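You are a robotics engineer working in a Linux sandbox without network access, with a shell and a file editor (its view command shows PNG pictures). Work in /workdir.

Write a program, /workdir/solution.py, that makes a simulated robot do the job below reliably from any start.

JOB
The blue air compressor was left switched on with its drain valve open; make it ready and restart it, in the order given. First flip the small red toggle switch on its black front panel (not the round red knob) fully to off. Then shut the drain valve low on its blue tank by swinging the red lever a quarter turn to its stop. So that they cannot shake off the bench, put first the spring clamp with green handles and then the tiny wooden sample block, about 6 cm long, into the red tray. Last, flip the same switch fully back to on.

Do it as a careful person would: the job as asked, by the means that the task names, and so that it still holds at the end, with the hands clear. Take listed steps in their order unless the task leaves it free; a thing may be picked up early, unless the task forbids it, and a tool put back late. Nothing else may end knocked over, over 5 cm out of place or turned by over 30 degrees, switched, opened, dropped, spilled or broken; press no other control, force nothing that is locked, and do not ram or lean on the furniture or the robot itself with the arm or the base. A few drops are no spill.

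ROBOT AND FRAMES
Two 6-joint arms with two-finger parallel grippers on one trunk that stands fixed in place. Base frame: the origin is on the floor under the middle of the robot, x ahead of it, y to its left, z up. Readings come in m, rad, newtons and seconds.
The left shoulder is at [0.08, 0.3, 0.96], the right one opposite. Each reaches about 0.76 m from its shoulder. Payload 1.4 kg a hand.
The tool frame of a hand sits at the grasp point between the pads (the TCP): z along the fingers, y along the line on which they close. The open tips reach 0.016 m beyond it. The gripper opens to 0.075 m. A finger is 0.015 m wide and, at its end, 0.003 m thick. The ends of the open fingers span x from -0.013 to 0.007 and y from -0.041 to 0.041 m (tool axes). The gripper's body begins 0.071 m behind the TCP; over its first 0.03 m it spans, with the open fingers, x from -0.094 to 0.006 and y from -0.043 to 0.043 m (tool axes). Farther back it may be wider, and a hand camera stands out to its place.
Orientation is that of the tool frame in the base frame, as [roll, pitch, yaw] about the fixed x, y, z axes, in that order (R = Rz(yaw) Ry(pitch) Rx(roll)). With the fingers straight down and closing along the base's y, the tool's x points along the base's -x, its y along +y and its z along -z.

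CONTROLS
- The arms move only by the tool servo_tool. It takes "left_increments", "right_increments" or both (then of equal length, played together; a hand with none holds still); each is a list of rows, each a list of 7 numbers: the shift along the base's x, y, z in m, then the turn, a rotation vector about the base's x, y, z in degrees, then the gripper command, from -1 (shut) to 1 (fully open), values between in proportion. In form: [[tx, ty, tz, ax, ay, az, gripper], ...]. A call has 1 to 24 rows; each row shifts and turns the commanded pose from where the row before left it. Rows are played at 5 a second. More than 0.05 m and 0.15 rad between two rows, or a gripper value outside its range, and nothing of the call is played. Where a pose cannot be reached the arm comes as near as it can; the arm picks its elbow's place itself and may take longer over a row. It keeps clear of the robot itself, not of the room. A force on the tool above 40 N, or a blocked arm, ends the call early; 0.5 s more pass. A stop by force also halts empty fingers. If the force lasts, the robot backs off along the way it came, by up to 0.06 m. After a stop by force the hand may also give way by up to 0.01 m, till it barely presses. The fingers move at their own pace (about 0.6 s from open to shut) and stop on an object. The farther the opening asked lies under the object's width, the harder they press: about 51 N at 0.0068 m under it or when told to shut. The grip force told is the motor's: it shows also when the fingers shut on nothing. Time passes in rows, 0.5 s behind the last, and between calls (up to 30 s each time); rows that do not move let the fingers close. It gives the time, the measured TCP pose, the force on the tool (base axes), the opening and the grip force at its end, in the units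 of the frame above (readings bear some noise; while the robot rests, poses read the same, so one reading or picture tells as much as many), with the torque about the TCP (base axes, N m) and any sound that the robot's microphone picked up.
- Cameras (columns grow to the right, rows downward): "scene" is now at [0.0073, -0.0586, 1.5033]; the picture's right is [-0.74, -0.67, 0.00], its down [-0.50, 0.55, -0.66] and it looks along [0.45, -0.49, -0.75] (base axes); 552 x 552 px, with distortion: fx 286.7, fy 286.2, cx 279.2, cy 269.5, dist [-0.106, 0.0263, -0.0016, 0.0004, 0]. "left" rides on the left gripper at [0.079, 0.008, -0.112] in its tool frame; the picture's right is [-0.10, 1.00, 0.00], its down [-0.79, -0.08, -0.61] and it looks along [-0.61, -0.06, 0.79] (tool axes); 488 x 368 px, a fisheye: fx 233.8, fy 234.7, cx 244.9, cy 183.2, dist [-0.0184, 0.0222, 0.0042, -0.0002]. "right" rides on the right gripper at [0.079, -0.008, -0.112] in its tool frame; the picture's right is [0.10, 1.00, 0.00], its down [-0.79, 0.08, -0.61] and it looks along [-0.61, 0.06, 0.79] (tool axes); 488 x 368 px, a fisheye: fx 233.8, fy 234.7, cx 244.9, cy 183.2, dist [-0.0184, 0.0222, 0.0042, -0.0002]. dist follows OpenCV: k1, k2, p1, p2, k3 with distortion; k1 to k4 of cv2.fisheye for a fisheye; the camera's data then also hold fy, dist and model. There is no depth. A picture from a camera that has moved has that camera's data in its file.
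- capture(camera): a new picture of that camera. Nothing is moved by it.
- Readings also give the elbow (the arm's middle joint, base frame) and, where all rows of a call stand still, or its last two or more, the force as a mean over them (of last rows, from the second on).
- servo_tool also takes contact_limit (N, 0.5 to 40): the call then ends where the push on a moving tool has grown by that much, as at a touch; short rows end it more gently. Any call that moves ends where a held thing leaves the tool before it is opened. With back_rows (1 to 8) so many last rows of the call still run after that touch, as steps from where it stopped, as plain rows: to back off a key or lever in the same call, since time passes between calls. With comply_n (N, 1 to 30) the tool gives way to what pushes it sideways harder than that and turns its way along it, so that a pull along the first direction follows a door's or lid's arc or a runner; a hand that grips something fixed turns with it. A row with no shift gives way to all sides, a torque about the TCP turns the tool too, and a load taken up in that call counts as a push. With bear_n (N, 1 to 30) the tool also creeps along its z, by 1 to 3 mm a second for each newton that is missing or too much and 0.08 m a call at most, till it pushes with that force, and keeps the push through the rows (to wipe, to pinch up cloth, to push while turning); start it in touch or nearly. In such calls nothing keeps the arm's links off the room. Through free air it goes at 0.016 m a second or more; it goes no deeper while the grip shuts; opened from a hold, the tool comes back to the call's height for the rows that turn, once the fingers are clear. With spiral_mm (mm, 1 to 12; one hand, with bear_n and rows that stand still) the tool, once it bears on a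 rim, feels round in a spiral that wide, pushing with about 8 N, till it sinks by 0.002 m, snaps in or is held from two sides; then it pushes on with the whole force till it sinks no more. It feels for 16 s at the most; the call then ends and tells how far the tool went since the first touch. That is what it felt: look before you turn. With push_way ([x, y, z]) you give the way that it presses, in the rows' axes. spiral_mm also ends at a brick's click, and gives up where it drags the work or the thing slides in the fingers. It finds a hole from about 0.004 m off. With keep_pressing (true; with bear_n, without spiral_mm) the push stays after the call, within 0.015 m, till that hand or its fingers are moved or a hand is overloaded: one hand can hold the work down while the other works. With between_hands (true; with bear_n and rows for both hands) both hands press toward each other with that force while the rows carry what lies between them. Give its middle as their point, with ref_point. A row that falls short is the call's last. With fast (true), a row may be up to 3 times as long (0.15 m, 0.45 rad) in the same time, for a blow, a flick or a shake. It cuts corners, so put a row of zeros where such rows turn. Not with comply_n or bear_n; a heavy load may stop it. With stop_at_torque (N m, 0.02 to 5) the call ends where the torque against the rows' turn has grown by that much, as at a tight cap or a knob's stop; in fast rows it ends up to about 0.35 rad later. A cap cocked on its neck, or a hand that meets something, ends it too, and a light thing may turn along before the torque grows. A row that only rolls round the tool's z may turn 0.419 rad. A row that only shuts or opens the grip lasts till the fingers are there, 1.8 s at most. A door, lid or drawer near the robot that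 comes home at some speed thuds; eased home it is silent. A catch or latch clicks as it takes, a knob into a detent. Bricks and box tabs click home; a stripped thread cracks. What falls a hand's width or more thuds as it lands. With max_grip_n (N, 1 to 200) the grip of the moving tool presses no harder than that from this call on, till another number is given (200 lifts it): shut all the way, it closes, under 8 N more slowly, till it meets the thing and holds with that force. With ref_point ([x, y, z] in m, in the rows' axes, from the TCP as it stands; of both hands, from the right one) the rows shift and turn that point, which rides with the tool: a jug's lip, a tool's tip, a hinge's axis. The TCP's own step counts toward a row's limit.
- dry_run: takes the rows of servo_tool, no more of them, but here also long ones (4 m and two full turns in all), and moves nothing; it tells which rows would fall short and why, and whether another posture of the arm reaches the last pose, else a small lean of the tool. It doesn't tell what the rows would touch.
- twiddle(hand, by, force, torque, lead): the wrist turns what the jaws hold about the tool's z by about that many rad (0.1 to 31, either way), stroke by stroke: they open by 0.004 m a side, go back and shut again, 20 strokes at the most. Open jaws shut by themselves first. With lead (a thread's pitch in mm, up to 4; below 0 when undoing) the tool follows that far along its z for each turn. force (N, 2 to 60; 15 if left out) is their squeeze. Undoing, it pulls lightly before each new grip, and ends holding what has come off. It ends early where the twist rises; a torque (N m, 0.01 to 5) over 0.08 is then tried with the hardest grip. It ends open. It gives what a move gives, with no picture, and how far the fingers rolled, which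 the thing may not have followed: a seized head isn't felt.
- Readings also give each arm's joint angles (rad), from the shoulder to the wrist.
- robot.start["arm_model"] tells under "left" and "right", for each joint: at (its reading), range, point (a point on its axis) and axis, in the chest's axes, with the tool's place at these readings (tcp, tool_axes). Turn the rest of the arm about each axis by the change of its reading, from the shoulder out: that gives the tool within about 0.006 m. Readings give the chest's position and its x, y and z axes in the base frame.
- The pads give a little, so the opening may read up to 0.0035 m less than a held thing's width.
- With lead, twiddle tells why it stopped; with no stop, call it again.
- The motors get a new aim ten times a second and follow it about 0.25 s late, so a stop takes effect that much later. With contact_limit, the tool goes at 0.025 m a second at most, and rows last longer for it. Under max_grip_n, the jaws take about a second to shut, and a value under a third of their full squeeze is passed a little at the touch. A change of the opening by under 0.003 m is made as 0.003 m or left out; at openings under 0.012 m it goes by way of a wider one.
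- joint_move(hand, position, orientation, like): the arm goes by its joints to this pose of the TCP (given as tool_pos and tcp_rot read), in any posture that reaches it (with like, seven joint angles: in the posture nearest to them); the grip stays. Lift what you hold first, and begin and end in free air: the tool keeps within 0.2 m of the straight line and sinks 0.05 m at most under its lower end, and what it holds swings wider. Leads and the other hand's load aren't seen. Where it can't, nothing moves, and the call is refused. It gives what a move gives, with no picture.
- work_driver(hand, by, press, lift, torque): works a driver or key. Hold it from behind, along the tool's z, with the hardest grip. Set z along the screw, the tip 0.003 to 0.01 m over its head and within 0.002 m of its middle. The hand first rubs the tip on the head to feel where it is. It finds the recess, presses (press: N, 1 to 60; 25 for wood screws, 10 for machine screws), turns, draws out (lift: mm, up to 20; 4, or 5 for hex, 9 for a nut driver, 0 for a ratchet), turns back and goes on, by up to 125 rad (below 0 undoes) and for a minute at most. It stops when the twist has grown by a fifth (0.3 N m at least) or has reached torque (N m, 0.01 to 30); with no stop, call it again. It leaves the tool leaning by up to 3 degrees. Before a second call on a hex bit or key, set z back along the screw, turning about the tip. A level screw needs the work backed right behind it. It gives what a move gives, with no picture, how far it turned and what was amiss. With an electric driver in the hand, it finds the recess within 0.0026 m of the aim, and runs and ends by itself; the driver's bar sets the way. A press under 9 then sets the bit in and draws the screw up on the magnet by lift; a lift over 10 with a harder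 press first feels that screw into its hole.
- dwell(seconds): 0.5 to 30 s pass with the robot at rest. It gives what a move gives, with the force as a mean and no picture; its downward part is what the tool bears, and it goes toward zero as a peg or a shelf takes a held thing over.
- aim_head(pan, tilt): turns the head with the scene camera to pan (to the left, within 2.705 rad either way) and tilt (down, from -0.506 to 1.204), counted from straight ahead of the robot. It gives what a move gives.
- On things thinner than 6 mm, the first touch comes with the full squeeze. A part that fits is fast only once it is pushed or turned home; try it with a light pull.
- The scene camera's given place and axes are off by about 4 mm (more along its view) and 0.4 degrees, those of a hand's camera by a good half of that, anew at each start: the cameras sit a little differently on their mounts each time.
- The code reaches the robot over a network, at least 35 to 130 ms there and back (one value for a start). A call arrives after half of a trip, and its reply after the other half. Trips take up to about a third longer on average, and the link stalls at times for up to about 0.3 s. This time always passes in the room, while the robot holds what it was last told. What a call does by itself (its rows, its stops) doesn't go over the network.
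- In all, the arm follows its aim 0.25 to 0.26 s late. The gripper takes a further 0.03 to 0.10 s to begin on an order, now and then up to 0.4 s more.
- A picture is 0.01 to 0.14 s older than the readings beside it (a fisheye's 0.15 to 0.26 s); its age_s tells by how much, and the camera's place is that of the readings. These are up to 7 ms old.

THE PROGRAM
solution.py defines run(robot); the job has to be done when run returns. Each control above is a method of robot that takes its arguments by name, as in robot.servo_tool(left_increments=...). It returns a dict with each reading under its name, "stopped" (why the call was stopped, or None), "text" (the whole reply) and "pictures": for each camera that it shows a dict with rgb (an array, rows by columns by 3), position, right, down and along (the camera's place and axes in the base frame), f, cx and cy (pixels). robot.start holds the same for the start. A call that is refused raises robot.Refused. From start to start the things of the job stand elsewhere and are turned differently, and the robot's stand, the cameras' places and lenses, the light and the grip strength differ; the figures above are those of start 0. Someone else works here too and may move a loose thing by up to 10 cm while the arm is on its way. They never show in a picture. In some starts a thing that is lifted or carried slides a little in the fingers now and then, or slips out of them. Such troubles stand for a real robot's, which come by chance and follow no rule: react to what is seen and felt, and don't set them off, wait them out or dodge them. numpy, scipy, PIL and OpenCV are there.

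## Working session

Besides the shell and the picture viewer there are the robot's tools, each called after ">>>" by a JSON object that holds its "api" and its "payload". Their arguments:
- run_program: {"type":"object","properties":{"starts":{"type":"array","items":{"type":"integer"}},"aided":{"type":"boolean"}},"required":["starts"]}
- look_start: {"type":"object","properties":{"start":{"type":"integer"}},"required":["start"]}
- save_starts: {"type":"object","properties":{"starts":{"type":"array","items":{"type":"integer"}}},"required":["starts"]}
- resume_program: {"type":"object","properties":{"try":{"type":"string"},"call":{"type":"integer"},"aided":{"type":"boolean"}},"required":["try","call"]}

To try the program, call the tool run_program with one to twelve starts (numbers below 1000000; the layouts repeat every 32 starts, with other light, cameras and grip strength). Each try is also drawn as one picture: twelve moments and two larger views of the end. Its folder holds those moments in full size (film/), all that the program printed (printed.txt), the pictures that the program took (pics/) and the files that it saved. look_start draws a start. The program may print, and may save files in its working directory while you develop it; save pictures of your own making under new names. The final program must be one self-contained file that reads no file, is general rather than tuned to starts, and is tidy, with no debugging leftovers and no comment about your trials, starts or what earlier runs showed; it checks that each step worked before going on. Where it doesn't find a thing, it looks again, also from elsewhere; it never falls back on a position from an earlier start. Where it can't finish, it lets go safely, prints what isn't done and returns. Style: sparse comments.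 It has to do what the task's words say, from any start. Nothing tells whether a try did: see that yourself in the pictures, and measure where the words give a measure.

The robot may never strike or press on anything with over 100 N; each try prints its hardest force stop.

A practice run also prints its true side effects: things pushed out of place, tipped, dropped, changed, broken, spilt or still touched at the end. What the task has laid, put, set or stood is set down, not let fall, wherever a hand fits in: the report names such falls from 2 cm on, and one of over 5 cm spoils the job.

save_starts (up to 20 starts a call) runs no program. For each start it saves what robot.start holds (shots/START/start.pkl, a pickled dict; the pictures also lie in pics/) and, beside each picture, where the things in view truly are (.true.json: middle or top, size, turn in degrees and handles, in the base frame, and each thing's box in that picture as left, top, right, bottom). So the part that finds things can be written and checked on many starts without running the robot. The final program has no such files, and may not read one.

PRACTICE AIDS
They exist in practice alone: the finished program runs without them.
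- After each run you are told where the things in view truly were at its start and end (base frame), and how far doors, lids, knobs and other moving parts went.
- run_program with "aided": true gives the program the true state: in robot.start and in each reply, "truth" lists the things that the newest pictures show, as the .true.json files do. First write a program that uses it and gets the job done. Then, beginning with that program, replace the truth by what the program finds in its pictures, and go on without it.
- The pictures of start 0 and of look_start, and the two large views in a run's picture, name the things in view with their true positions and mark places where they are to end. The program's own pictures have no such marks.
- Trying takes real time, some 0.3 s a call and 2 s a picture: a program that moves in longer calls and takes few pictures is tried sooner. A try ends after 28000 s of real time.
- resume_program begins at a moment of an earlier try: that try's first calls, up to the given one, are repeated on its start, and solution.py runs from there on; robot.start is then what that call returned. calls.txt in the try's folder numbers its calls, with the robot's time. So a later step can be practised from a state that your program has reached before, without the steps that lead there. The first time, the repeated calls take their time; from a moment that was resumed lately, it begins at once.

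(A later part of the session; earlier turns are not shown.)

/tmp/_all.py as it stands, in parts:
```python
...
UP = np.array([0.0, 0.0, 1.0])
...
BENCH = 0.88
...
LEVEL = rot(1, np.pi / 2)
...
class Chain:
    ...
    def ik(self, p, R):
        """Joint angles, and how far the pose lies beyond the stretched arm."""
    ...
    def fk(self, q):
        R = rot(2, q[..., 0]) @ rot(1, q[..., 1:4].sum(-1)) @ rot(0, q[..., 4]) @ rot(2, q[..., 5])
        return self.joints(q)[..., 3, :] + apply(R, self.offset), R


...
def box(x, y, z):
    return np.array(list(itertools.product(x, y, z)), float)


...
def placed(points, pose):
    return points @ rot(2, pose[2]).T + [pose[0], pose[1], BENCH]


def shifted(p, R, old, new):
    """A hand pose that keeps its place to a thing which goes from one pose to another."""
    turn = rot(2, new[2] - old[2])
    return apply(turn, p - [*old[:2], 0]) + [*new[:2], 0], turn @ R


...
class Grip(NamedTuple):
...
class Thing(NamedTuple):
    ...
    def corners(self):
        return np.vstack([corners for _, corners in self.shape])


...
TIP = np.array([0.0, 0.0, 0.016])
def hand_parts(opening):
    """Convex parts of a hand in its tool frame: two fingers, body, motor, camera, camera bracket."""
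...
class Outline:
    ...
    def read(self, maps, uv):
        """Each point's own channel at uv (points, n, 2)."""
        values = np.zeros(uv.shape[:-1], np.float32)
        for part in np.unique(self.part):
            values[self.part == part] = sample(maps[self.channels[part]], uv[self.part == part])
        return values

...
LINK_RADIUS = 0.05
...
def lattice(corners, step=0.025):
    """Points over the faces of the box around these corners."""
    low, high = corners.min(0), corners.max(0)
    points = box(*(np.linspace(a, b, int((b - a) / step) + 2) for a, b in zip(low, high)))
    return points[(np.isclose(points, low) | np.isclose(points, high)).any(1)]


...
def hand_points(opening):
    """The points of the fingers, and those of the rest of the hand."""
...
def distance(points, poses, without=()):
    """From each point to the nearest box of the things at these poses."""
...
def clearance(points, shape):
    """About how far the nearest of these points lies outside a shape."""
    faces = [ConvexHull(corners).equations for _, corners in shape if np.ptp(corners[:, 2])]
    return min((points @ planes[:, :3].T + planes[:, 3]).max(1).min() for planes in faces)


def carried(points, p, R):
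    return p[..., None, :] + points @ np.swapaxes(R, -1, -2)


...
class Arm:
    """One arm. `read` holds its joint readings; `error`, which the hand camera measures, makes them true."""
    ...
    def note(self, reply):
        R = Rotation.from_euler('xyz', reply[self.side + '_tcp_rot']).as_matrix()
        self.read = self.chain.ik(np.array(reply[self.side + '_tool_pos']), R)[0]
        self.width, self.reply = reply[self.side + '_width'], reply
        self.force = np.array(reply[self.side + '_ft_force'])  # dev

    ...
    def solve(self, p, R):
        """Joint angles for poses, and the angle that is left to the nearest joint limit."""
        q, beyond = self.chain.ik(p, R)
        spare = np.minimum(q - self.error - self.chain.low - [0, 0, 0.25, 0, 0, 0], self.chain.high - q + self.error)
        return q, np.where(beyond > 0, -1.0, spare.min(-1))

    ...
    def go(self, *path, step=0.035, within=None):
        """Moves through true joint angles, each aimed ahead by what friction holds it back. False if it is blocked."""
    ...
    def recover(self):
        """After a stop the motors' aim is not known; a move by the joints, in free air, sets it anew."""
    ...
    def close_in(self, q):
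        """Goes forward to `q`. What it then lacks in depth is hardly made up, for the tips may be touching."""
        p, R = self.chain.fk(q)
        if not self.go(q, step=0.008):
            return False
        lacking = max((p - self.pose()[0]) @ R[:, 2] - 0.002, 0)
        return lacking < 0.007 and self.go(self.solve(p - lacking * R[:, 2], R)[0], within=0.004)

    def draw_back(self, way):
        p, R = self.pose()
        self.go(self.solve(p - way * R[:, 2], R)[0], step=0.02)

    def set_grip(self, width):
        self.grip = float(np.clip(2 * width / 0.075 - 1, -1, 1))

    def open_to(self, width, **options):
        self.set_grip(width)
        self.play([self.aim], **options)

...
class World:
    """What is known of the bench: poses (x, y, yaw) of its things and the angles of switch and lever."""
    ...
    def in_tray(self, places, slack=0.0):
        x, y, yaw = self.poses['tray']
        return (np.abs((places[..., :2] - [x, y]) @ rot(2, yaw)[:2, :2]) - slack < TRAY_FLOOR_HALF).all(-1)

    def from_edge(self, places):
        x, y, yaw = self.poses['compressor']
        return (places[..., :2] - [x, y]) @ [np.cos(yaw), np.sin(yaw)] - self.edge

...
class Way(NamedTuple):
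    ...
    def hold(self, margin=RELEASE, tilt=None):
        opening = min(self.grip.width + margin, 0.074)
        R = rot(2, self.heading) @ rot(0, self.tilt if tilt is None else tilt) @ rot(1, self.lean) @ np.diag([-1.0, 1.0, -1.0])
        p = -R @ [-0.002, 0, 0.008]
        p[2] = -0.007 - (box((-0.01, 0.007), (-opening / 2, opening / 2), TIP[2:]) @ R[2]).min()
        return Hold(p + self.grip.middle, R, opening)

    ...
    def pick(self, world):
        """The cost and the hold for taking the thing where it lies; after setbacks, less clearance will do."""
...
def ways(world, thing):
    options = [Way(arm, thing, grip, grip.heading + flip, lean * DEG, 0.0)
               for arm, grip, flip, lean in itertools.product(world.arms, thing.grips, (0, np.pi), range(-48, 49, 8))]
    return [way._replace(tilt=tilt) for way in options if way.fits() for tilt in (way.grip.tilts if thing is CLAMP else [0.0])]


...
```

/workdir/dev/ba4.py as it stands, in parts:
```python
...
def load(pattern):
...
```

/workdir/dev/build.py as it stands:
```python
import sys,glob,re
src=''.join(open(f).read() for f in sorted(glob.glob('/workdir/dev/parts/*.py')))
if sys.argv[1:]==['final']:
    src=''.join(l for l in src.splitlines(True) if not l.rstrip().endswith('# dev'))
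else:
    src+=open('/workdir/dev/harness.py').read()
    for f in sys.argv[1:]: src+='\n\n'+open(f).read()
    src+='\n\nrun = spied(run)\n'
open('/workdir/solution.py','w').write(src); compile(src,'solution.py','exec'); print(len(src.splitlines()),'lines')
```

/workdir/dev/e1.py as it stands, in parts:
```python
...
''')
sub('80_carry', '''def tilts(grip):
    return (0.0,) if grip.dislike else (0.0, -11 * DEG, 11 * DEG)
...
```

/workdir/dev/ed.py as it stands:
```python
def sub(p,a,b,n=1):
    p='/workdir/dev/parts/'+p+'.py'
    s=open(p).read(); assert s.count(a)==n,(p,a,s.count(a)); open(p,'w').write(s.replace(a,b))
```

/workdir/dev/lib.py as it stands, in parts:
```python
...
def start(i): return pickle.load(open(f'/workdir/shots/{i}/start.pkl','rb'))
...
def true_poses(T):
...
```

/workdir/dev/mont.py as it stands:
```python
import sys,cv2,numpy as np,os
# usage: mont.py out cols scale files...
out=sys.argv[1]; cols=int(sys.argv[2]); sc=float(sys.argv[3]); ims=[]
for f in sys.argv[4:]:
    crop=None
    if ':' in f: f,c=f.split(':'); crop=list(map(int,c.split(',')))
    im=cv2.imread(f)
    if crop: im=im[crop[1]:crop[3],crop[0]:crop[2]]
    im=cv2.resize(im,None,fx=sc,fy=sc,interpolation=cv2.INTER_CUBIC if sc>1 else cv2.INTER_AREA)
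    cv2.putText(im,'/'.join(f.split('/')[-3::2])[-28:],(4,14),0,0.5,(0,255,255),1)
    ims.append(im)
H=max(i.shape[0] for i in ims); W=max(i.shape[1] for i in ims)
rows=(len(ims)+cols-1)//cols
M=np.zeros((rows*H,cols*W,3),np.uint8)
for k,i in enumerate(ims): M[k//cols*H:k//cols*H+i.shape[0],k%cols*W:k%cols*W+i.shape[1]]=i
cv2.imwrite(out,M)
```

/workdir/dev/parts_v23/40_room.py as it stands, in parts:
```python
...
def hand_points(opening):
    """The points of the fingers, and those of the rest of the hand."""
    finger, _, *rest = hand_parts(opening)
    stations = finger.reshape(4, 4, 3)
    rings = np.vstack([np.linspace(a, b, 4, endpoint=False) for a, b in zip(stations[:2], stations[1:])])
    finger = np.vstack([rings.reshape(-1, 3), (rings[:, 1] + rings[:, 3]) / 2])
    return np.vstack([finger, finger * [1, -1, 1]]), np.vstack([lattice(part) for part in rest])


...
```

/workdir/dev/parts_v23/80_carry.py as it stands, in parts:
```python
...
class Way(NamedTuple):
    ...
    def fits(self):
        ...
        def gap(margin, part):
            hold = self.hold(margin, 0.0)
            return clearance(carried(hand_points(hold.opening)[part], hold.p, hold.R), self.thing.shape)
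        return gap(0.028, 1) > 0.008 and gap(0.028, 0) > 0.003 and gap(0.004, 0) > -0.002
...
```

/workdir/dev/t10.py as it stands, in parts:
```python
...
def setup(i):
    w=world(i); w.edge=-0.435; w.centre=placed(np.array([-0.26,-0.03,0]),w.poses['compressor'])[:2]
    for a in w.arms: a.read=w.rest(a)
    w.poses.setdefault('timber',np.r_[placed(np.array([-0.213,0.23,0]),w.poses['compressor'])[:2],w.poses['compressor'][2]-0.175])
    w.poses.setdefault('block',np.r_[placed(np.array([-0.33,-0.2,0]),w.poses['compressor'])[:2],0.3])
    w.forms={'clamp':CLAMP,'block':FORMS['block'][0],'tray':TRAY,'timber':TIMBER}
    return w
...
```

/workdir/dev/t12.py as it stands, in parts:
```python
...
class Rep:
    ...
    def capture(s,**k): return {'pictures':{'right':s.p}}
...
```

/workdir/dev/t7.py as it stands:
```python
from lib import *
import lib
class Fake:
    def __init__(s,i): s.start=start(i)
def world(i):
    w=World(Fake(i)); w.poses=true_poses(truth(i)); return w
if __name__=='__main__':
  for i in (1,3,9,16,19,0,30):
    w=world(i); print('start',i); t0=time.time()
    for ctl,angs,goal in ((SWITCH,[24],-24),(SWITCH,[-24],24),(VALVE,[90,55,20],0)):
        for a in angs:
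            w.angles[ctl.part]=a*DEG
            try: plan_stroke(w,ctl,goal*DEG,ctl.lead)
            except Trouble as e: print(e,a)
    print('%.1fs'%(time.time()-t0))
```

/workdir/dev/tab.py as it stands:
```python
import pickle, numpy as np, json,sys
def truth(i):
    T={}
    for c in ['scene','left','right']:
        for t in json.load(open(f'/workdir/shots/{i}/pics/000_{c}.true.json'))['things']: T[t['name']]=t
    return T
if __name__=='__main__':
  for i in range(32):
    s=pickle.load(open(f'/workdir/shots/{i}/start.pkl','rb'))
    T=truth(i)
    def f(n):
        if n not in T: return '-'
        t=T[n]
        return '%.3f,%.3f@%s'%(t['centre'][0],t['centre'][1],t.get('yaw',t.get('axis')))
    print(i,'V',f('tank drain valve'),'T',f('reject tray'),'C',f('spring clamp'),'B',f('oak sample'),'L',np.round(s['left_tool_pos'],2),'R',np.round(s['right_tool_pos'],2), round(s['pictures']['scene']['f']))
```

```bash
cd /workdir && cat > /tmp/l.py <<'E'
import pickle,sys,numpy as np
np.set_printoptions(precision=4,suppress=True,linewidth=170)
log=pickle.load(open('/workdir/runs/%s/log.pkl'%sys.argv[1],'rb'))
side=sys.argv[2]
for n in map(int,sys.argv[3:]):
    name,kw,r=log[n-1]; print('---',n,name,{k:v for k,v in kw.items() if 'incr' not in k})
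    rows=np.array(kw.get(side+'_increments',[]))
    if len(rows): print(len(rows),'rows sum',rows.sum(0)[:6]); print(rows[:4])
    print({k[len(side)+1:]:v for k,v in r.items() if k.startswith(side)})
    print([l for l in r['text'].split('\n') if not l.startswith(('left','right','chest','head','t:','truth'))][:6])
E
python /tmp/l.py 024_start56 right 46 47 48 85 86 87 88 | cut -c1-420; python dev/mont.py /tmp/a.png 3 1 runs/024_start56/fit_043_panel.jpg runs/024_start56/fit_084_panel.jpg runs/024_start56/film/03_82s.png
```

```text
--- 46 servo_tool {}
2 rows sum [-0.0001 -0.0002  0.0036  0.6381 -0.388  -0.1588]
[[-0.0001 -0.0001 -0.0002  0.2971 -0.0016 -0.077   0.9007]
 [ 0.     -0.0001  0.0039  0.341  -0.3864 -0.0818  0.9007]]
{'tool_pos': [0.7244, -0.0399, 0.9413], 'tcp_rot': [-1.848, -0.302, -1.492], 'ft_force': [4.9, 1.5, -2.3], 'torque': [0.03, -0.01, 0.04], 'width': 0.071, 'gripper_force': 0.1, 'joint angles': [0.545, 1.225, 0.0, 0.806, -0.154, 2.1, -1.726], 'elbow': [0.2901, -0.161, 1.049], "joints allow a turn about the tool's z of": [3.665, -0.175]}
[]
--- 47 servo_tool {}
13 rows sum [ 0.0163 -0.0112 -0.095  -5.643   9.5312  0.2479]
[[ 0.0006 -0.0009 -0.0065 -0.4095  0.4971  0.0884  0.9007]
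 [ 0.0006 -0.001  -0.0065 -0.4067  0.4986  0.0894  0.9007]
 [ 0.0005 -0.001  -0.0065 -0.4038  0.5     0.0903  0.9007]
 [ 0.0026 -0.0001 -0.0074 -0.4597  0.794  -0.0007  0.9007]]
{'tool_pos': [0.743, -0.0386, 0.8864], 'tcp_rot': [-1.928, -0.326, -1.459], 'ft_force': [7.7, 3.3, -1.0], 'torque': [0.07, 0.2, 0.0], 'width': 0.0707, 'gripper_force': 0.1, 'joint angles': [0.527, 1.518, 0.0, 0.367, 0.073, 2.072, -1.724], 'elbow': [0.3051, -0.157, 0.9741], "joints allow a turn about the tool's z of": [0.0, -0.175]}
['stops so far: 1', 'stopped in row 13 (right hand): the arm was blocked (hand on something outside); the commanded pose is now the measured one']
--- 48 servo_tool {}
4 rows sum [-0.0288  0.0029  0.0199  0.5886 -1.0444 -0.1051]
[[-0.001   0.0016  0.0057  0.2479 -0.3453 -0.1043  0.9007]
 [-0.0065  0.0022  0.0049  0.1102 -0.2332 -0.0005  0.9007]
 [-0.0093  0.0004  0.0048  0.1136 -0.233  -0.0003  0.9007]
 [-0.012  -0.0014  0.0046  0.1169 -0.2328 -0.      0.9007]]
{'tool_pos': [0.7241, -0.0392, 0.9651], 'tcp_rot': [-1.745, -0.22, -1.525], 'ft_force': [0.5, -0.6, 5.7], 'torque': [0.36, 0.26, -0.18], 'width': 0.0705, 'gripper_force': 0.0, 'joint angles': [0.546, 1.192, 0.0, 0.857, -0.279, 2.1, -1.693], 'elbow': [0.2869, -0.162, 1.0579], "joints allow a turn about the tool's z of": [3.84, -0.175]}
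['stops so far: 1']
--- 85 servo_tool {}
2 rows sum [-0.0007  0.006  -0.0237 -0.4429  0.9886 -1.6929]
[[-0.0009  0.0014 -0.0185 -0.6171  1.5744 -0.267   0.9002]
 [ 0.0002  0.0047 -0.0051  0.1742 -0.5858 -1.4259  0.9002]]
{'tool_pos': [0.7227, -0.0422, 0.9416], 'tcp_rot': [-1.849, -0.202, -1.524], 'ft_force': [-2.2, -2.1, 1.5], 'torque': [-0.04, 0.07, 0.01], 'width': 0.071, 'gripper_force': 0.0, 'joint angles': [0.545, 1.215, 0.0, 0.801, -0.129, 2.101, -1.616], 'elbow': [0.2889, -0.162, 1.052], "joints allow a turn about the tool's z of": [3.665, -0.349]}
['stops so far: 1']
--- 86 servo_tool {}
12 rows sum [ 0.0147 -0.0112 -0.0797 -4.8553  8.2553  0.2687]
[[ 0.0023 -0.0032 -0.001  -0.3691  0.3433  0.3322  0.9002]
 [ 0.0022 -0.0001 -0.007  -0.4218  0.7115 -0.0052  0.9002]
 [ 0.002  -0.0002 -0.0071 -0.419   0.7131 -0.0053  0.9002]
 [ 0.0018 -0.0003 -0.0071 -0.4162  0.7147 -0.0053  0.9002]]
{'tool_pos': [0.7225, -0.0448, 0.8782], 'tcp_rot': [-1.963, -0.302, -1.587], 'ft_force': [-16.1, -0.4, 5.0], 'torque': [0.62, -0.17, 0.63], 'width': 0.0694, 'gripper_force': 0.1, 'joint angles': [0.559, 1.508, 0.0, 0.372, 0.164, 2.21, -1.599], 'elbow': [0.3, -0.15, 0.9769], "joints allow a turn about the tool's z of": [0.0, -0.349]}
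['stops so far: 1']
--- 87 servo_tool {}
1 rows sum [-0.0162  0.005   0.0143 -1.9572 -1.4281 -5.1045]
[[-0.0162  0.005   0.0143 -1.9572 -1.4281 -5.1045  0.9002]]
{'tool_pos': [0.7289, -0.0403, 0.9173], 'tcp_rot': [-1.859, -0.22, -1.62], 'ft_force': [2.4, -0.3, 5.9], 'torque': [0.41, 0.39, 0.06], 'width': 0.0705, 'gripper_force': 0.1, 'joint angles': [0.56, 1.471, 0.0, 0.367, 0.084, 2.213, -1.583], 'elbow': [0.3001, -0.1501, 0.9859], "joints allow a turn about the tool's z of": [0.0, -0.349]}
['stops so far: 1']
--- 88 servo_tool {}
6 rows sum [-0.0234  0.0097  0.0578  5.0635 -7.1101 -0.5184]
[[ 0.0027  0.0026  0.0168  1.7109 -2.3571 -0.1838  0.9002]
 [ 0.0023  0.0024  0.0169  1.7251 -2.3487 -0.1739  0.9002]
 [ 0.0018  0.0021  0.017   1.739  -2.3406 -0.1635  0.9002]
 [-0.0074  0.0027  0.0026 -0.036  -0.0178  0.0003  0.9002]]
{'tool_pos': [0.7032, -0.0383, 0.9572], 'tcp_rot': [-1.771, -0.14, -1.654], 'ft_force': [5.7, 2.3, 2.3], 'torque': [0.3, 0.11, -0.17], 'width': 0.0705, 'gripper_force': 0.0, 'joint angles': [0.588, 1.19, 0.0, 0.843, -0.204, 2.253, -1.548], 'elbow': [0.281, -0.153, 1.0581], "joints allow a turn about the tool's z of": [3.665, -0.349]}
['stops so far: 1']
```

View /tmp/a.png

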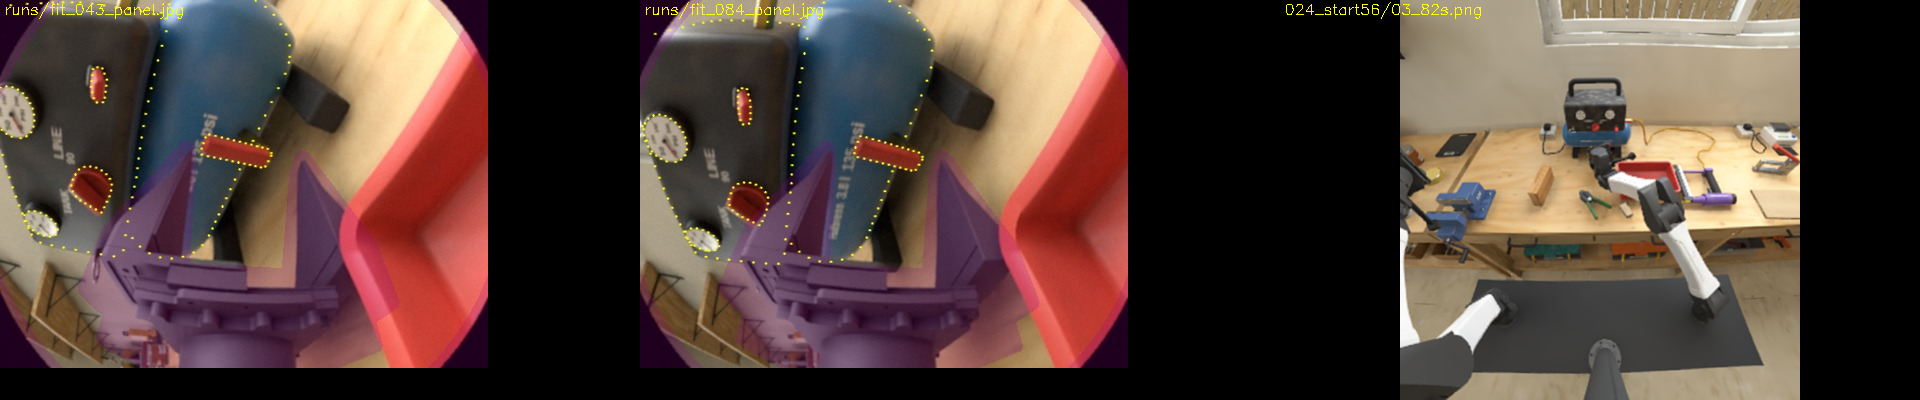

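```bash
cd /workdir
cat dev/exp_relay.py; cat > dev/exp_resync.py <<'E'
def run(robot):
    st = pickle.load(open('/workdir/shots/0/start.pkl', 'rb'))
    cur = robot.start
    side = 'left' if cur['left_tool_pos'][0] > cur['right_tool_pos'][0] else 'right'
    robot.start = {**st, **{k: v for k, v in cur.items() if k != 'pictures'}}
    class R0: start = st
    arm = Arm(R0, side); arm.robot = robot; arm.note(cur); arm.aim = arm.read.copy(); arm.adrift = True
    arm.set_grip(0.0 if arm.width < 0.06 else 0.071)
    def show(tag): print(tag, np.round(arm.reply[side + '_tool_pos'], 4), arm.reply[side + '_tcp_rot'], arm.width, 'lag', np.round((arm.aim - arm.read) * 1000), arm.reply['t'], arm.reply.get('stopped'))
    show('start')
    arm.recover(); show('recovered %s' % arm.adrift); print(arm.reply['text'][-300:])
    arm.open_to(0.071); show('open')
    arm.draw_back(0.045); show('back')
    robot.capture(camera='scene')
E
python dev/build.py dev/exp_resync.py
```

```text
def run(robot):
    start = dict(robot.start)
    start.setdefault('arm_model', pickle.load(open('/workdir/shots/11/start.pkl', 'rb'))['arm_model']) if 'arm_model' not in start else None
    start['pictures'] = {c: robot.capture(camera=c)['pictures'][c] for c in ('left', 'right', 'scene')}
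    robot.start = start
    world = World(robot)
    world.angles = np.array([SWITCH_THROW, 0.0]); world.handled = {'clamp', 'block'}
    world.centre = np.array([0.48, 0.19])
    world.survey()
    print(world.forms.get('clamp', CLAMP).slope)
    put_in_tray(world, 'clamp')
    world.employ(None)
1729 lines
```

>>> {"api": "resume_program", "payload": {"try": "024_start45", "call": 51, "aided": true}}

```text
start 45: the program ran to its end; ended at 97 s after 4 calls; force stops 0; side effects: none; picture: runs/025_start45/film.png
truly, at the start (base frame, m): compressor switch middle [0.731, -0.07, 1.064], turned to 24.0 degrees (shut -24.0, open 24.0); tank drain valve middle [0.737, -0.04, 0.951], turned to 90.0 degrees (shut 0.0, open 90.0); spring clamp middle [0.39, 0.114, 0.89], turned 62.0 degrees; reject tray middle [0.558, -0.195, 0.91], turned 90.0 degrees; oak sample middle [0.434, -0.184, 0.889], turned 71.0 degrees; vise screw middle [0.251, 0.518, 0.888], turned to 3547.5 degrees (shut 0.0, open 7200.0); spring clamp handle middle [0.429, 0.102, 0.89], turned to -0.0 degrees (shut 0.0, open 38.0); newel block middle [0.53, 0.25, 0.924], turned -10.0 degrees; brad nailer middle [0.537, -0.445, 0.906], turned 90.0 degrees; nailer magazine middle [0.56, -0.351, 0.904], slid to 0.0 (shut 0.0, open 0.11); vise jaw middle [0.32, 0.55, 0.955], slid to 0.0493 (shut 0.0, open 0.1); pulls drawer middle [0.564, -0.273, 0.761], slid to 0.0 (shut 0.0, open 0.328); hinges drawer middle [0.564, 0.343, 0.761], slid to 0.0 (shut 0.0, open 0.328)
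truly, at the end (base frame, m): compressor switch middle [0.731, -0.07, 1.052], turned to -24.0 degrees (shut -24.0, open 24.0); tank drain valve middle [0.738, -0.049, 0.949], turned to 62.4 degrees (shut 0.0, open 90.0); spring clamp middle [0.39, 0.114, 0.89], turned 62.0 degrees; reject tray middle [0.547, -0.19, 0.91], turned 94.0 degrees; oak sample middle [0.434, -0.184, 0.889], turned 71.0 degrees; air regulator knob middle [0.735, 0.02, 1.058], turned to 45.0 degrees (shut -90.0, open 90.0); air compressor middle [0.827, 0.02, 1.057], turned -90.0 degrees; safety valve ring middle [0.725, 0.12, 1.058], slid to -0.0 (shut 0.0, open 0.008); spring clamp handle middle [0.429, 0.102, 0.89], turned to -0.0 degrees (shut 0.0, open 38.0); compressor fan middle [0.83, 0.153, 1.095], turned to 1061114.2 degrees (shut 0.0, open 360.0); nailer magazine catch middle [0.625, -0.336, 0.906], turned to -0.0 degrees (shut 0.0, open 14.0); nailer trigger middle [0.494, -0.465, 0.906], slid to -0.0 (shut 0.0, open 0.006); brad nailer middle [0.537, -0.445, 0.906], turned 90.0 degrees; pulls drawer middle [0.564, -0.273, 0.761], slid to 0.0 (shut 0.0, open 0.328); newel block middle [0.53, 0.25, 0.924], turned -10.0 degrees; nailer safety nose middle [0.44, -0.342, 0.906], slid to -0.0 (shut 0.0, open 0.006)
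truly, parts that move: compressor switch turns from -24 (shut) to 24 (open) degrees: 24 at the start, -24 to 24 on the way, -24 at the end; tank drain valve turns from 0 (shut) to 90 (open) degrees: 90 at the start, 62.3 to 90 on the way, 62.4 at the end; vise screw turns from 0 (shut) to 7200 (open) degrees: 3547.5 at the start, 3547.5 to 3547.5 on the way, 3547.5 at the end; spring clamp handle turns from 0 (shut) to 38 (open) degrees: -0 at the start, -0 to -0 on the way, -0 at the end; nailer magazine slides from 0 (shut) to 110 (open) mm: 0 at the start, 0 to 0 on the way, 0 at the end; vise jaw slides from 0 (shut) to 100 (open) mm: 49.3 at the start, 49.3 to 49.3 on the way, 49.3 at the end; pulls drawer slides from 0 (shut) to 328 (open) mm: 0 at the start, 0 to 0 on the way, 0 at the end; hinges drawer slides from 0 (shut) to 328 (open) mm: 0 at the start, 0 to 0 on the way, 0 at the end
start [ 0.739 -0.056  0.943] [-1.791, 0.311, -1.688] 0.0526 lag [0. 0. 0. 0. 0. 0.] 93.8 stopped in row 5 (left hand): the arm was blocked; the commanded pose is now the measured one
recovered False [ 0.74  -0.056  0.943] [-1.789, 0.311, -1.686] 0.0526 lag [ -0. -10.  20.  -8.   1.  -1.] 94.7 None
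right_width: 0.0249
right_gripper_force: 0.1
right_joint angles: [-0.621, -0.517, 0.0, 1.995, 0.29, 1.613, 0.047]
right_elbow: [-0.03, -0.236, 1.1899]
chest position: [0.0, 0.0001, 0.9599]
chest axes: [[1.0, 0.0, 0.0], [0.0, 1.0, 0.0], [0.0, 0.0, 1.0]]
head pan, tilt: [-0.023, 0.901]
stops so far: 1
open [ 0.739 -0.056  0.94 ] [-1.789, 0.309, -1.688] 0.0708 lag [  0.  19. -26.  34.  -1.   1.] 95.5 None
back [ 0.696 -0.053  0.977] [-1.726, 0.271, -1.665] 0.0706 lag [ -5.  20. -11.  45.  -3.   6.] 97.2 None
```

>>> {"api": "resume_program", "payload": {"try": "024_start56", "call": 47, "aided": true}}

```text
start 56: the program ran to its end; ended at 96 s after 5 calls; force stops 0; side effects: none; picture: runs/026_start56/film.png
truly, at the start (base frame, m): compressor switch middle [0.731, -0.07, 1.064], turned to 24.0 degrees (shut -24.0, open 24.0); tank drain valve middle [0.737, -0.04, 0.951], turned to 90.0 degrees (shut 0.0, open 90.0); spring clamp middle [0.447, 0.057, 0.89], turned 43.0 degrees; reject tray middle [0.558, -0.195, 0.91], turned 90.0 degrees; oak sample middle [0.418, -0.096, 0.889], turned 26.0 degrees; vise screw middle [0.251, 0.518, 0.888], turned to 3547.5 degrees (shut 0.0, open 7200.0); newel block middle [0.53, 0.25, 0.924], turned -10.0 degrees; vise jaw middle [0.32, 0.55, 0.955], slid to 0.0493 (shut 0.0, open 0.1); brad nailer middle [0.537, -0.445, 0.906], turned 90.0 degrees; nailer magazine middle [0.56, -0.351, 0.904], slid to 0.0 (shut 0.0, open 0.11); pulls drawer middle [0.564, -0.273, 0.761], slid to 0.0 (shut 0.0, open 0.328); hinges drawer middle [0.564, 0.343, 0.761], slid to 0.0 (shut 0.0, open 0.328); spring clamp handle middle [0.48, 0.034, 0.89], turned to -0.0 degrees (shut 0.0, open 38.0)
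truly, at the end (base frame, m): compressor switch middle [0.731, -0.07, 1.052], turned to -24.0 degrees (shut -24.0, open 24.0); tank drain valve middle [0.738, -0.04, 0.951], turned to 90.0 degrees (shut 0.0, open 90.0); spring clamp middle [0.447, 0.057, 0.89], turned 43.0 degrees; reject tray middle [0.552, -0.205, 0.91], turned 91.0 degrees; oak sample middle [0.418, -0.096, 0.889], turned 26.0 degrees; air regulator knob middle [0.735, 0.02, 1.058], turned to 45.0 degrees (shut -90.0, open 90.0); air compressor middle [0.827, 0.02, 1.057], turned -90.0 degrees; spring clamp handle middle [0.48, 0.034, 0.89], turned to -0.0 degrees (shut 0.0, open 38.0); safety valve ring middle [0.725, 0.12, 1.058], slid to -0.0 (shut 0.0, open 0.008); vise jaw middle [0.32, 0.55, 0.955], slid to 0.0493 (shut 0.0, open 0.1); pulls drawer middle [0.564, -0.273, 0.761], slid to 0.0 (shut 0.0, open 0.328); vise screw middle [0.251, 0.518, 0.888], turned to 3547.5 degrees (shut 0.0, open 7200.0); nailer magazine middle [0.56, -0.351, 0.904], slid to 0.0 (shut 0.0, open 0.11); newel block middle [0.53, 0.25, 0.924], turned -10.0 degrees; power cord middle [0.845, 0.25, 0.898]; air hose middle [0.869, -0.431, 0.908]
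truly, parts that move: compressor switch turns from -24 (shut) to 24 (open) degrees: 24 at the start, -24 to 24 on the way, -24 at the end; tank drain valve turns from 0 (shut) to 90 (open) degrees: 90 at the start, 90 to 90 on the way, 90 at the end; vise screw turns from 0 (shut) to 7200 (open) degrees: 3547.5 at the start, 3547.5 to 3547.5 on the way, 3547.5 at the end; vise jaw slides from 0 (shut) to 100 (open) mm: 49.3 at the start, 49.3 to 49.3 on the way, 49.3 at the end; nailer magazine slides from 0 (shut) to 110 (open) mm: 0 at the start, 0 to 0 on the way, 0 at the end; pulls drawer slides from 0 (shut) to 328 (open) mm: 0 at the start, 0 to 0 on the way, 0 at the end; hinges drawer slides from 0 (shut) to 328 (open) mm: 0 at the start, 0 to 0 on the way, 0 at the end; spring clamp handle turns from 0 (shut) to 38 (open) degrees: -0 at the start, -0 to -0 on the way, -0 at the end
start [ 0.743 -0.038  0.886] [-1.928, -0.326, -1.459] 0.0707 lag [0. 0. 0. 0. 0. 0.] 91.3 stopped in row 13 (right hand): the arm was blocked (hand on something outside); the commanded pose is now the measured one
recovered False [ 0.747 -0.036  0.906] [-1.862, -0.293, -1.478] 0.0707 lag [-0. 12.  4. 53.  2. -4.] 92.1 None
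ght_width: 0.0707
right_gripper_force: 0.1
right_joint angles: [0.529, 1.513, 0.0, 0.347, 0.03, 2.07, -1.719]
right_elbow: [0.3048, -0.1569, 0.975]
chest position: [-0.0002, 0.0001, 0.9601]
chest axes: [[1.0, 0.0, 0.0], [0.0, 1.0, 0.0], [0.0, 0.0, 1.0]]
head pan, tilt: [-0.017, 0.92]
stops so far: 1
open [ 0.749 -0.034  0.934] [-1.791, -0.253, -1.499] 0.0705 lag [ -1.  54.  -6. 119.   2. -12.] 92.9 None
back [ 0.704 -0.04   1.028] [-1.593, -0.122, -1.548] 0.0707 lag [  2.  61. -31.  63.  -4.  -4.] 96.0 None
```

```bash
cd /workdir/dev && cat > /tmp/g.py <<'E'
import sys; sys.path.insert(0,'/workdir/dev')
from lib import *
log=pickle.load(open('/workdir/runs/024_start45/log.pkl','rb'))
class R: start=start(45)
w=World(R); a=w.arms[0]; a.error=np.array([2,-4,9,-26,6,-75])*1e-3
T=true_poses(truth(45)); qs=[]
def show(tag,q,wd):
    p,Rr=a.chain.fk(q); out=[]
    for part in hand_parts(wd):
        pts=carried(lattice(part,0.004) if len(part)==8 else hand_points(wd)[0]*1,p,Rr); d=distance(pts,{'tray':T['tray']}); k=d.argmin(); out.append('%.0f'%(d[k]*1000))
    print(tag,np.round(p,3),np.round(Rotation.from_matrix(Rr@LEVEL.T).as_euler('ZYX',degrees=True)),out)
for n in range(44,57):
    if 'left_tool_pos' in log[n-1][2]:
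        a.note(log[n-1][2]); show(n,a.q,a.width); qs.append(a.q)
a.note(log[52][2]); q0=a.q; a.note(log[53][2])
for t in np.linspace(0,1,6): show('t',q0+(a.q-q0)*t,.071)
E
python /tmp/g.py; cd ..; python dev/mont.py /tmp/a.png 2 1.3 runs/024_start45/fit_041_panel.jpg runs/024_start45/fit_058_panel.jpg
```

```text
44 [ 0.741 -0.043  0.955] [  -9.    8. -106.] ['44', '44', '24', '52', '37', '34']
45 [ 0.74  -0.043  0.953] [  -9.    8. -106.] ['46', '46', '24', '52', '36', '33']
46 [ 0.739 -0.048  0.953] [  -9.    9. -103.] ['44', '44', '21', '48', '35', '32']
47 [ 0.739 -0.05   0.952] [ -8.  10. -98.] ['44', '44', '21', '47', '30', '29']
48 [ 0.739 -0.052  0.952] [ -7.  11. -92.] ['44', '44', '22', '46', '25', '27']
49 [ 0.739 -0.054  0.951] [ -6.  11. -86.] ['45', '45', '22', '45', '21', '24']
50 [ 0.74  -0.056  0.951] [ -5.  12. -81.] ['46', '46', '21', '44', '19', '22']
51 [ 0.741 -0.057  0.951] [ -3.  11. -77.] ['48', '48', '19', '42', '15', '18']
52 [ 0.741 -0.057  0.951] [ -3.  10. -77.] ['49', '49', '18', '41', '15', '17']
53 [ 0.741 -0.057  0.946] [ -3.  11. -76.] ['48', '48', '18', '41', '15', '14']
54 [ 0.697 -0.055  0.983] [ -3.   8. -78.] ['23', '23', '25', '54', '45', '44']
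55 [ 0.692 -0.052  0.975] [ -3.   9. -78.] ['23', '23', '27', '53', '39', '37']
56 [ 0.687 -0.034  0.961] [  -9.    8. -106.] ['22', '22', '30', '60', '40', '42']
t [ 0.741 -0.057  0.946] [ -3.  11. -76.] ['48', '48', '18', '41', '15', '14']
t [ 0.736 -0.059  0.955] [ -3.  11. -77.] ['43', '43', '17', '41', '21', '21']
t [ 0.729 -0.06   0.962] [ -3.  10. -77.] ['36', '36', '17', '42', '29', '28']
t [ 0.72  -0.059  0.97 ] [ -3.   9. -78.] ['29', '29', '18', '45', '39', '34']
t [ 0.709 -0.058  0.977] [ -3.   8. -78.] ['23', '23', '21', '49', '44', '39']
t [ 0.697 -0.055  0.983] [ -3.   8. -78.] ['23', '23', '25', '54', '45', '44']
```

View /workdir/runs/025_start45/film.png

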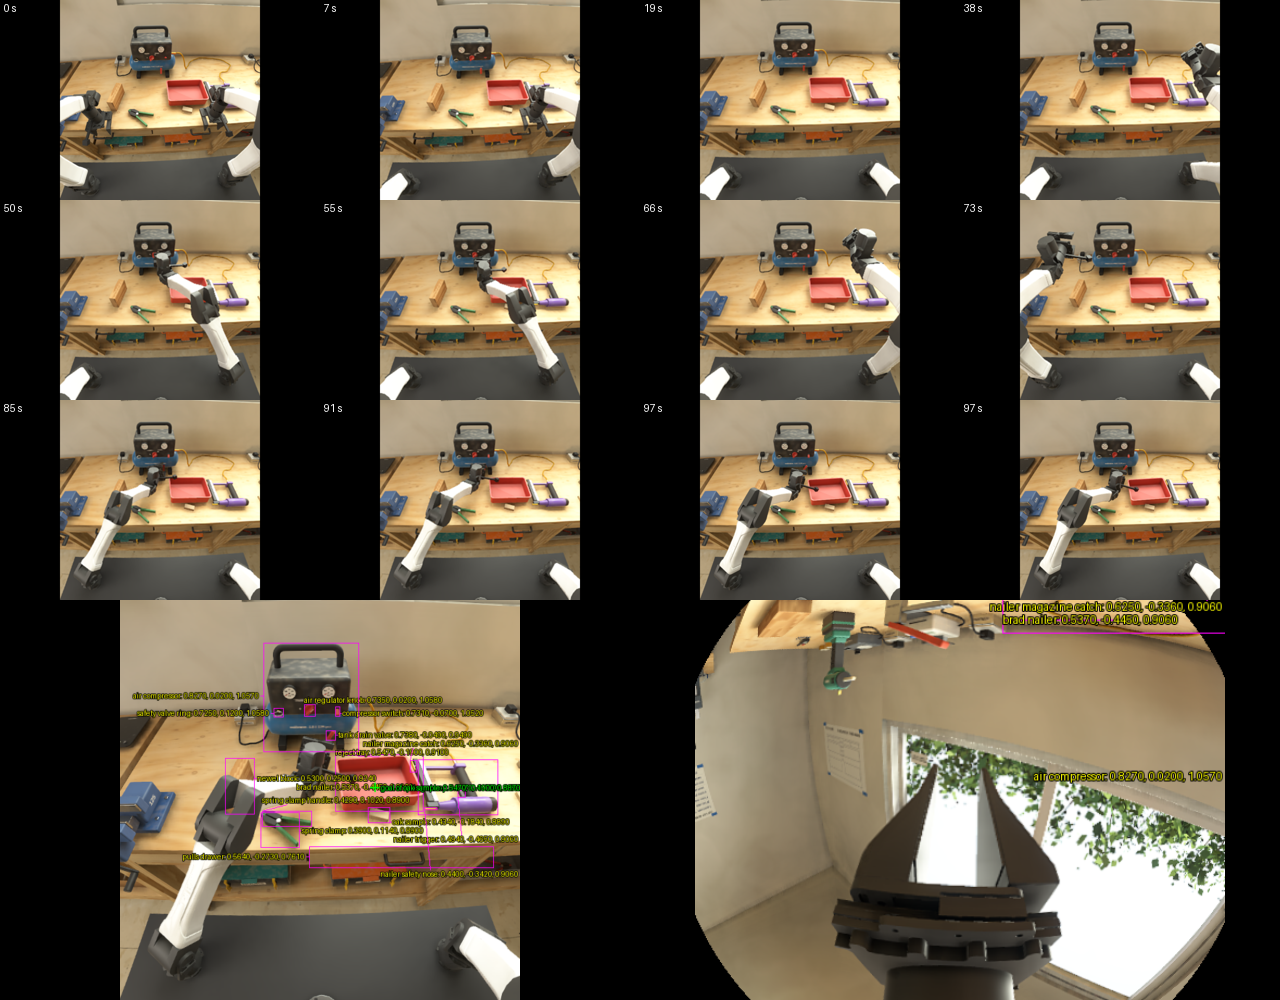

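```bash
cd /workdir/dev && cat > e2.py <<'E'
from ed import sub
sub('40_room', '''    """The points of the fingers, and those of the rest of the hand."""''', '''    """The points of the fingers and of the line between their tips, and those of the rest of the hand."""''')
sub('40_room', '''    return np.vstack([finger, finger * [1, -1, 1]]), np.vstack([lattice(part) for part in rest])''',
'''    between = box((0,), np.linspace(-opening / 2, opening / 2, int(opening / 0.007) + 2), TIP[2:])
    return np.vstack([finger, finger * [1, -1, 1], between]), np.vstack([lattice(part) for part in rest])''')
sub('80_carry', '''            return clearance(carried(hand_points(hold.opening)[part], hold.p, hold.R), self.thing.shape)''',
'''            points = hand_points(hold.opening)[part]
            points = points[np.abs(points[:, 1]) > hold.opening / 2 - 1e-6] if part == 0 else points
            return clearance(carried(points, hold.p, hold.R), self.thing.shape)''')
E
echo; sed -n 1,20p ed.py
```

```text
def sub(p,a,b,n=1):
    p='/workdir/dev/parts/'+p+'.py'
    s=open(p).read(); assert s.count(a)==n,(p,a,s.count(a)); open(p,'w').write(s.replace(a,b))
```

```bash
cd /workdir/dev && cat > e2.py <<'E'
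from ed import sub
sub('50_arm', '''        """Distance of fingers and of the rest to the things' boxes, and the height of the rest over the bench."""
        p, R = self.chain.fk(q)
        fingers, rest = hand_points(opening)
        fingers, rest = carried(np.vstack([fingers, *self.load]), p, R), carried(rest, p, R)
        joints = self.chain.joints(q)
        links = np.stack([joints[..., 1, :] * (1 - t) + joints[..., 2, :] * t for t in (0.0, 0.4, 0.7, 1.0)] +
                         [joints[..., 3, :] + 0.01 * UP], -2)
        return (distance(fingers, poses, without).min(-1),
                np.minimum(distance(rest, poses, without).min(-1), distance(links, poses, without).min(-1) - LINK_RADIUS),
                np.minimum(rest[..., 2].min(-1), links[..., 2].min(-1) - LINK_RADIUS) - BENCH)
''', '''        """Clearance of the fingers with the space between them, that of the rest, and the rest's height over the bench."""
        p, R = self.chain.fk(q)
        fingers, rest = hand_points(opening)
        fingers, rest = carried(np.vstack([fingers, *self.load]), p, R), carried(rest, p, R)
        between = carried(box((0,), np.linspace(0.004 - opening / 2, opening / 2 - 0.004, 11), (0.012,)), p, R)
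        joints = self.chain.joints(q)
        links = np.stack([joints[..., 1, :] * (1 - t) + joints[..., 2, :] * t for t in (0.0, 0.4, 0.7, 1.0)] +
                         [joints[..., 3, :] + 0.01 * UP], -2)
        gap = [distance(points, poses, without).min(-1) for points in (fingers, between, rest, links)]
        return (np.minimum(gap[0], gap[1] - 0.004), np.minimum(gap[2], gap[3] - LINK_RADIUS),
                np.minimum(rest[..., 2].min(-1), links[..., 2].min(-1) - LINK_RADIUS) - BENCH)
''')
sub('50_arm', '''        """Joint angles for poses, and the angle that is left to the nearest joint limit."""
        q, beyond = self.chain.ik(p, R)
        spare = np.minimum(q - self.error - self.chain.low - [0, 0, 0.25, 0, 0, 0], self.chain.high - q + self.error)
''', '''        """Joint angles for poses, the elbow never quite straight, and the angle that is left to the nearest joint limit."""
        q, beyond = self.chain.ik(p, R)
        spare = np.minimum(q - self.error - self.chain.low - [0, 0, 0.25, 0, 0, 0], self.chain.high - q + self.error)
        q = q + np.maximum(0.2 - q[..., 2:3], 0) * [0, -0.5, 1, -0.5, 0, 0]
''')
sub('50_arm', '''        self.go(self.solve(p - way * R[:, 2], R)[0], step=0.02)''', '''        self.go(self.solve(p - way * R[:, 2], R)[0], step=0.008)''')
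sub('70_controls', '''        arm.go(joints(0.028)[0], within=0.002)
        if not arm.close_in(joints()[0]):
''', '''        arm.go(joints(0.028)[0], within=0.002)
        in_reach = arm.solve(*shifted(places[0], axes[0], planned, world.poses['compressor']))[1] > -0.15
        if not (in_reach and arm.close_in(joints()[0])):
''')
sub('80_carry', '0.002 * min(world.setbacks, 4)', '0.002 * min(world.setbacks, 2)')
sub('80_carry', '''    arm.go(way.joints(world, hold, pose, 0.025), within=0.002)
''', '''    arm.go(way.joints(world, hold._replace(p=hold.p + 0.025 * UP), pose), within=0.002)
''')
sub('60_world', '''        if score < 0.62:
''', '''        if score < (0.8 if name == 'block' and np.hypot(*(x[6:8] - near[:2])) > 0.025 else 0.62):
''')
E
python e2.py; cat > t58.py <<'E'
# feasibility of block picks close to the tray, with noise
from t10 import *
lib.VERB=0; rng=np.random.default_rng(int(sys.argv[2]))
for i in eval(sys.argv[1]):
    w=setup(i); T=dict(w.poses); del w.poses['clamp']; print(i,[np.round(a.chain.links,3) for a in w.arms][0] if i==6 else '',end=' ')
    opts=ways(w,w.forms['block']); out=[]
    for k in range(14):
        while True:
            pose=T['block']+(rng.normal(size=3)*[.005,.005,.03] if k<6 else np.r_[rng.uniform(-.1,.1,2),rng.uniform(0,3.14)])
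            pts=placed(lattice(w.forms['block'].corners(),.008),pose); g=distance(pts,{'tray':T['tray']}).min()
            if k<6 or (-0.003<g<0.012 and not w.in_tray(pose) and w.from_edge(pose)>.02): break
        w.poses['block']=pose; s=''
        for w.setbacks in range(3):
            c=[o.pick(w)[0] for o in opts]; j=int(np.argmin(c))
            if c[j]<np.inf: break
        out.append('g%.0f:%s'%(g*1000,'X' if c[j]==np.inf else '%d/%.1f/%.0f'%(w.setbacks,c[j],opts[j].grip.width*1000)))
    print(' '.join(out),flush=True)
E
(timeout 560 python t58.py "[6,13,27]" 0 > /tmp/a.txt 2>&1 & timeout 560 python t58.py "[24,9,0]" 1 > /tmp/b.txt 2>&1; wait); cat /tmp/a.txt /tmp/b.txt
```

```text
6 [0.02  0.264 0.252 0.074] g10:0/1.6/30 g10:0/1.6/30 g4:0/2.3/30 g17:0/0.7/59 g22:0/0.7/59 g14:0/1.1/59 g11:0/0.7/30 g-2:0/1.6/30 g7:0/0.3/30 g-0:0/2.0/30 g7:0/1.8/59 g2:0/3.4/59 g-3:0/3.0/30 g9:0/0.7/30
13  g15:0/1.5/59 g11:0/2.4/59 g4:0/3.6/59 g11:0/2.2/59 g7:0/2.9/59 g6:0/3.1/59 g5:0/3.5/59 g10:0/1.2/30 g9:0/0.5/30 g-2:0/4.1/30 g5:0/3.4/59 g11:0/2.1/59 g10:0/0.6/30 g-2:X
27  g12:0/0.5/30 g8:0/0.7/30 g19:0/0.4/30 g9:0/0.6/30 g17:0/0.4/30 g26:0/0.3/30 g-3:X g11:0/1.8/59 g5:0/0.7/30 g-3:0/3.6/30 g-2:0/1.4/30 g11:0/1.0/30 g-1:1/3.9/59 g-3:X
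24  g16:0/0.7/30 g25:0/0.4/30 g21:0/0.5/30 g17:0/0.7/30 g22:0/0.4/30 g15:0/0.7/30 g2:0/0.7/30 g10:0/0.3/30 g10:0/1.7/59 g-2:0/0.2/30 g-3:X g4:0/1.0/30 g11:0/0.5/30 g6:0/1.7/30
9  g86:0/0.2/30 g83:0/0.2/30 g82:0/0.2/30 g75:0/0.2/30 g79:0/0.2/30 g78:0/0.2/30 g-0:0/2.7/30 g4:0/2.8/30 g9:0/1.1/30 g8:0/2.2/59 g10:0/0.7/30 g6:0/1.3/59 g-3:0/1.4/30 g-1:0/1.9/59
0  g43:0/0.3/30 g51:0/0.2/30 g47:0/0.2/30 g34:0/0.8/59 g55:0/0.2/30 g46:0/0.2/30 g-2:0/1.7/30 g6:0/0.7/59 g-1:2/6.1/30 g12:0/0.2/30 g-3:0/1.7/30 g7:0/2.0/59 g-3:0/4.2/30 g11:0/0.6/30
```

```bash
cd /workdir/dev && cat > e3.py <<'E'
from ed import sub
sub('20_shapes', '''                  *(Grip((s * length / 4, 0, z), 0.0, width, 1.0) for s in (-1, 1))))''',
'''                  *(Grip((s * length / 4, 0, z), 0.0, width, 1.0) for s in (-1, 1)),
                  *(Grip((0, s * width / 4, z), np.pi / 2, length, 1.5) for s in (-1, 1))))''')
E
python e3.py; sed -i 's/(-0.003<g<0.012/(-0.004<g<0.003/; s/k<6/k<0/g; s/range(14)/range(20)/' t58.py; (timeout 560 python t58.py "[6,13,27]" 0 > /tmp/a.txt 2>&1 & timeout 560 python t58.py "[24,9,16]" 1 > /tmp/b.txt 2>&1; wait); cat /tmp/a.txt /tmp/b.txt
```

```text
6 [0.02  0.264 0.252 0.074] g-3:2/5.4/59 g-3:0/2.1/30 g-3:X g-4:2/4.8/59 g-4:1/4.1/30 g-2:0/1.6/30 g-0:0/2.0/30 g2:0/3.4/59 g-3:0/3.0/30 g-4:2/5.3/59 g-3:0/1.9/30 g-4:0/1.5/30 g-2:0/3.6/30 g-4:0/4.7/59 g-4:0/4.0/30 g-4:X g-4:2/4.2/30 g-3:X g-3:X g-3:0/3.3/30
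13  g-4:X g-4:X g-4:0/2.1/30 g-3:2/3.9/59 g-4:0/2.2/30 g-2:X g-4:0/2.4/30 g-4:X g3:0/2.3/30 g-4:0/1.7/30 g-2:0/4.4/59 g-3:0/1.7/30 g-4:2/7.9/30 g-4:0/1.1/30 g-3:2/4.8/30 g-4:X g-0:0/1.9/30 g-2:0/4.4/59 g-2:0/8.0/30 g-4:0/2.7/30
27  g-4:X g-0:0/3.9/59 g-3:X g-4:X g-3:0/1.8/30 g-3:0/3.8/30 g-4:X g-4:X g-3:0/7.9/30 g-4:X g2:0/2.2/30 g-1:0/4.4/30 g-4:X g-3:X g-3:0/2.9/30 g-3:0/2.5/30 g-2:0/3.6/30 g-3:X g-4:0/4.7/59 g1:0/3.4/30
24  g-4:2/3.7/30 g2:0/0.7/30 g-4:0/5.2/59 g-4:0/1.4/30 g-4:0/5.2/59 g-4:2/4.9/30 g-4:X g-2:0/0.2/30 g-3:X g-4:X g-4:X g-4:X g-2:0/1.8/59 g-4:X g-4:1/5.8/30 g-2:0/2.1/30 g-4:0/2.0/30 g-3:0/3.0/30 g-3:0/2.8/30 g-4:0/5.2/59
9  g-3:0/1.4/30 g-1:0/1.9/59 g-4:0/3.5/30 g-4:0/0.9/30 g2:0/0.7/30 g-4:0/2.5/30 g-3:0/2.7/30 g-4:1/8.4/59 g3:0/1.0/30 g-3:0/1.7/30 g3:0/1.1/30 g-2:0/1.8/59 g-4:X g-3:2/8.0/30 g-3:2/4.7/30 g-1:0/4.4/59 g-3:1/4.8/30 g-4:2/5.7/30 g-3:2/4.5/59 g0:0/3.7/59
16  g-3:0/4.2/30 g1:0/0.9/30 g2:0/1.9/59 g-3:0/1.3/30 g0:0/1.3/30 g2:0/0.9/59 g-3:1/5.2/59 g-4:0/1.7/30 g-4:1/4.2/59 g-3:X g-3:0/1.2/30 g-4:X g-3:0/0.6/30 g-3:1/8.8/59 g3:0/1.1/30 g-4:X g-1:0/4.9/30 g-4:0/5.5/30 g-4:X g-1:0/2.0/30
```

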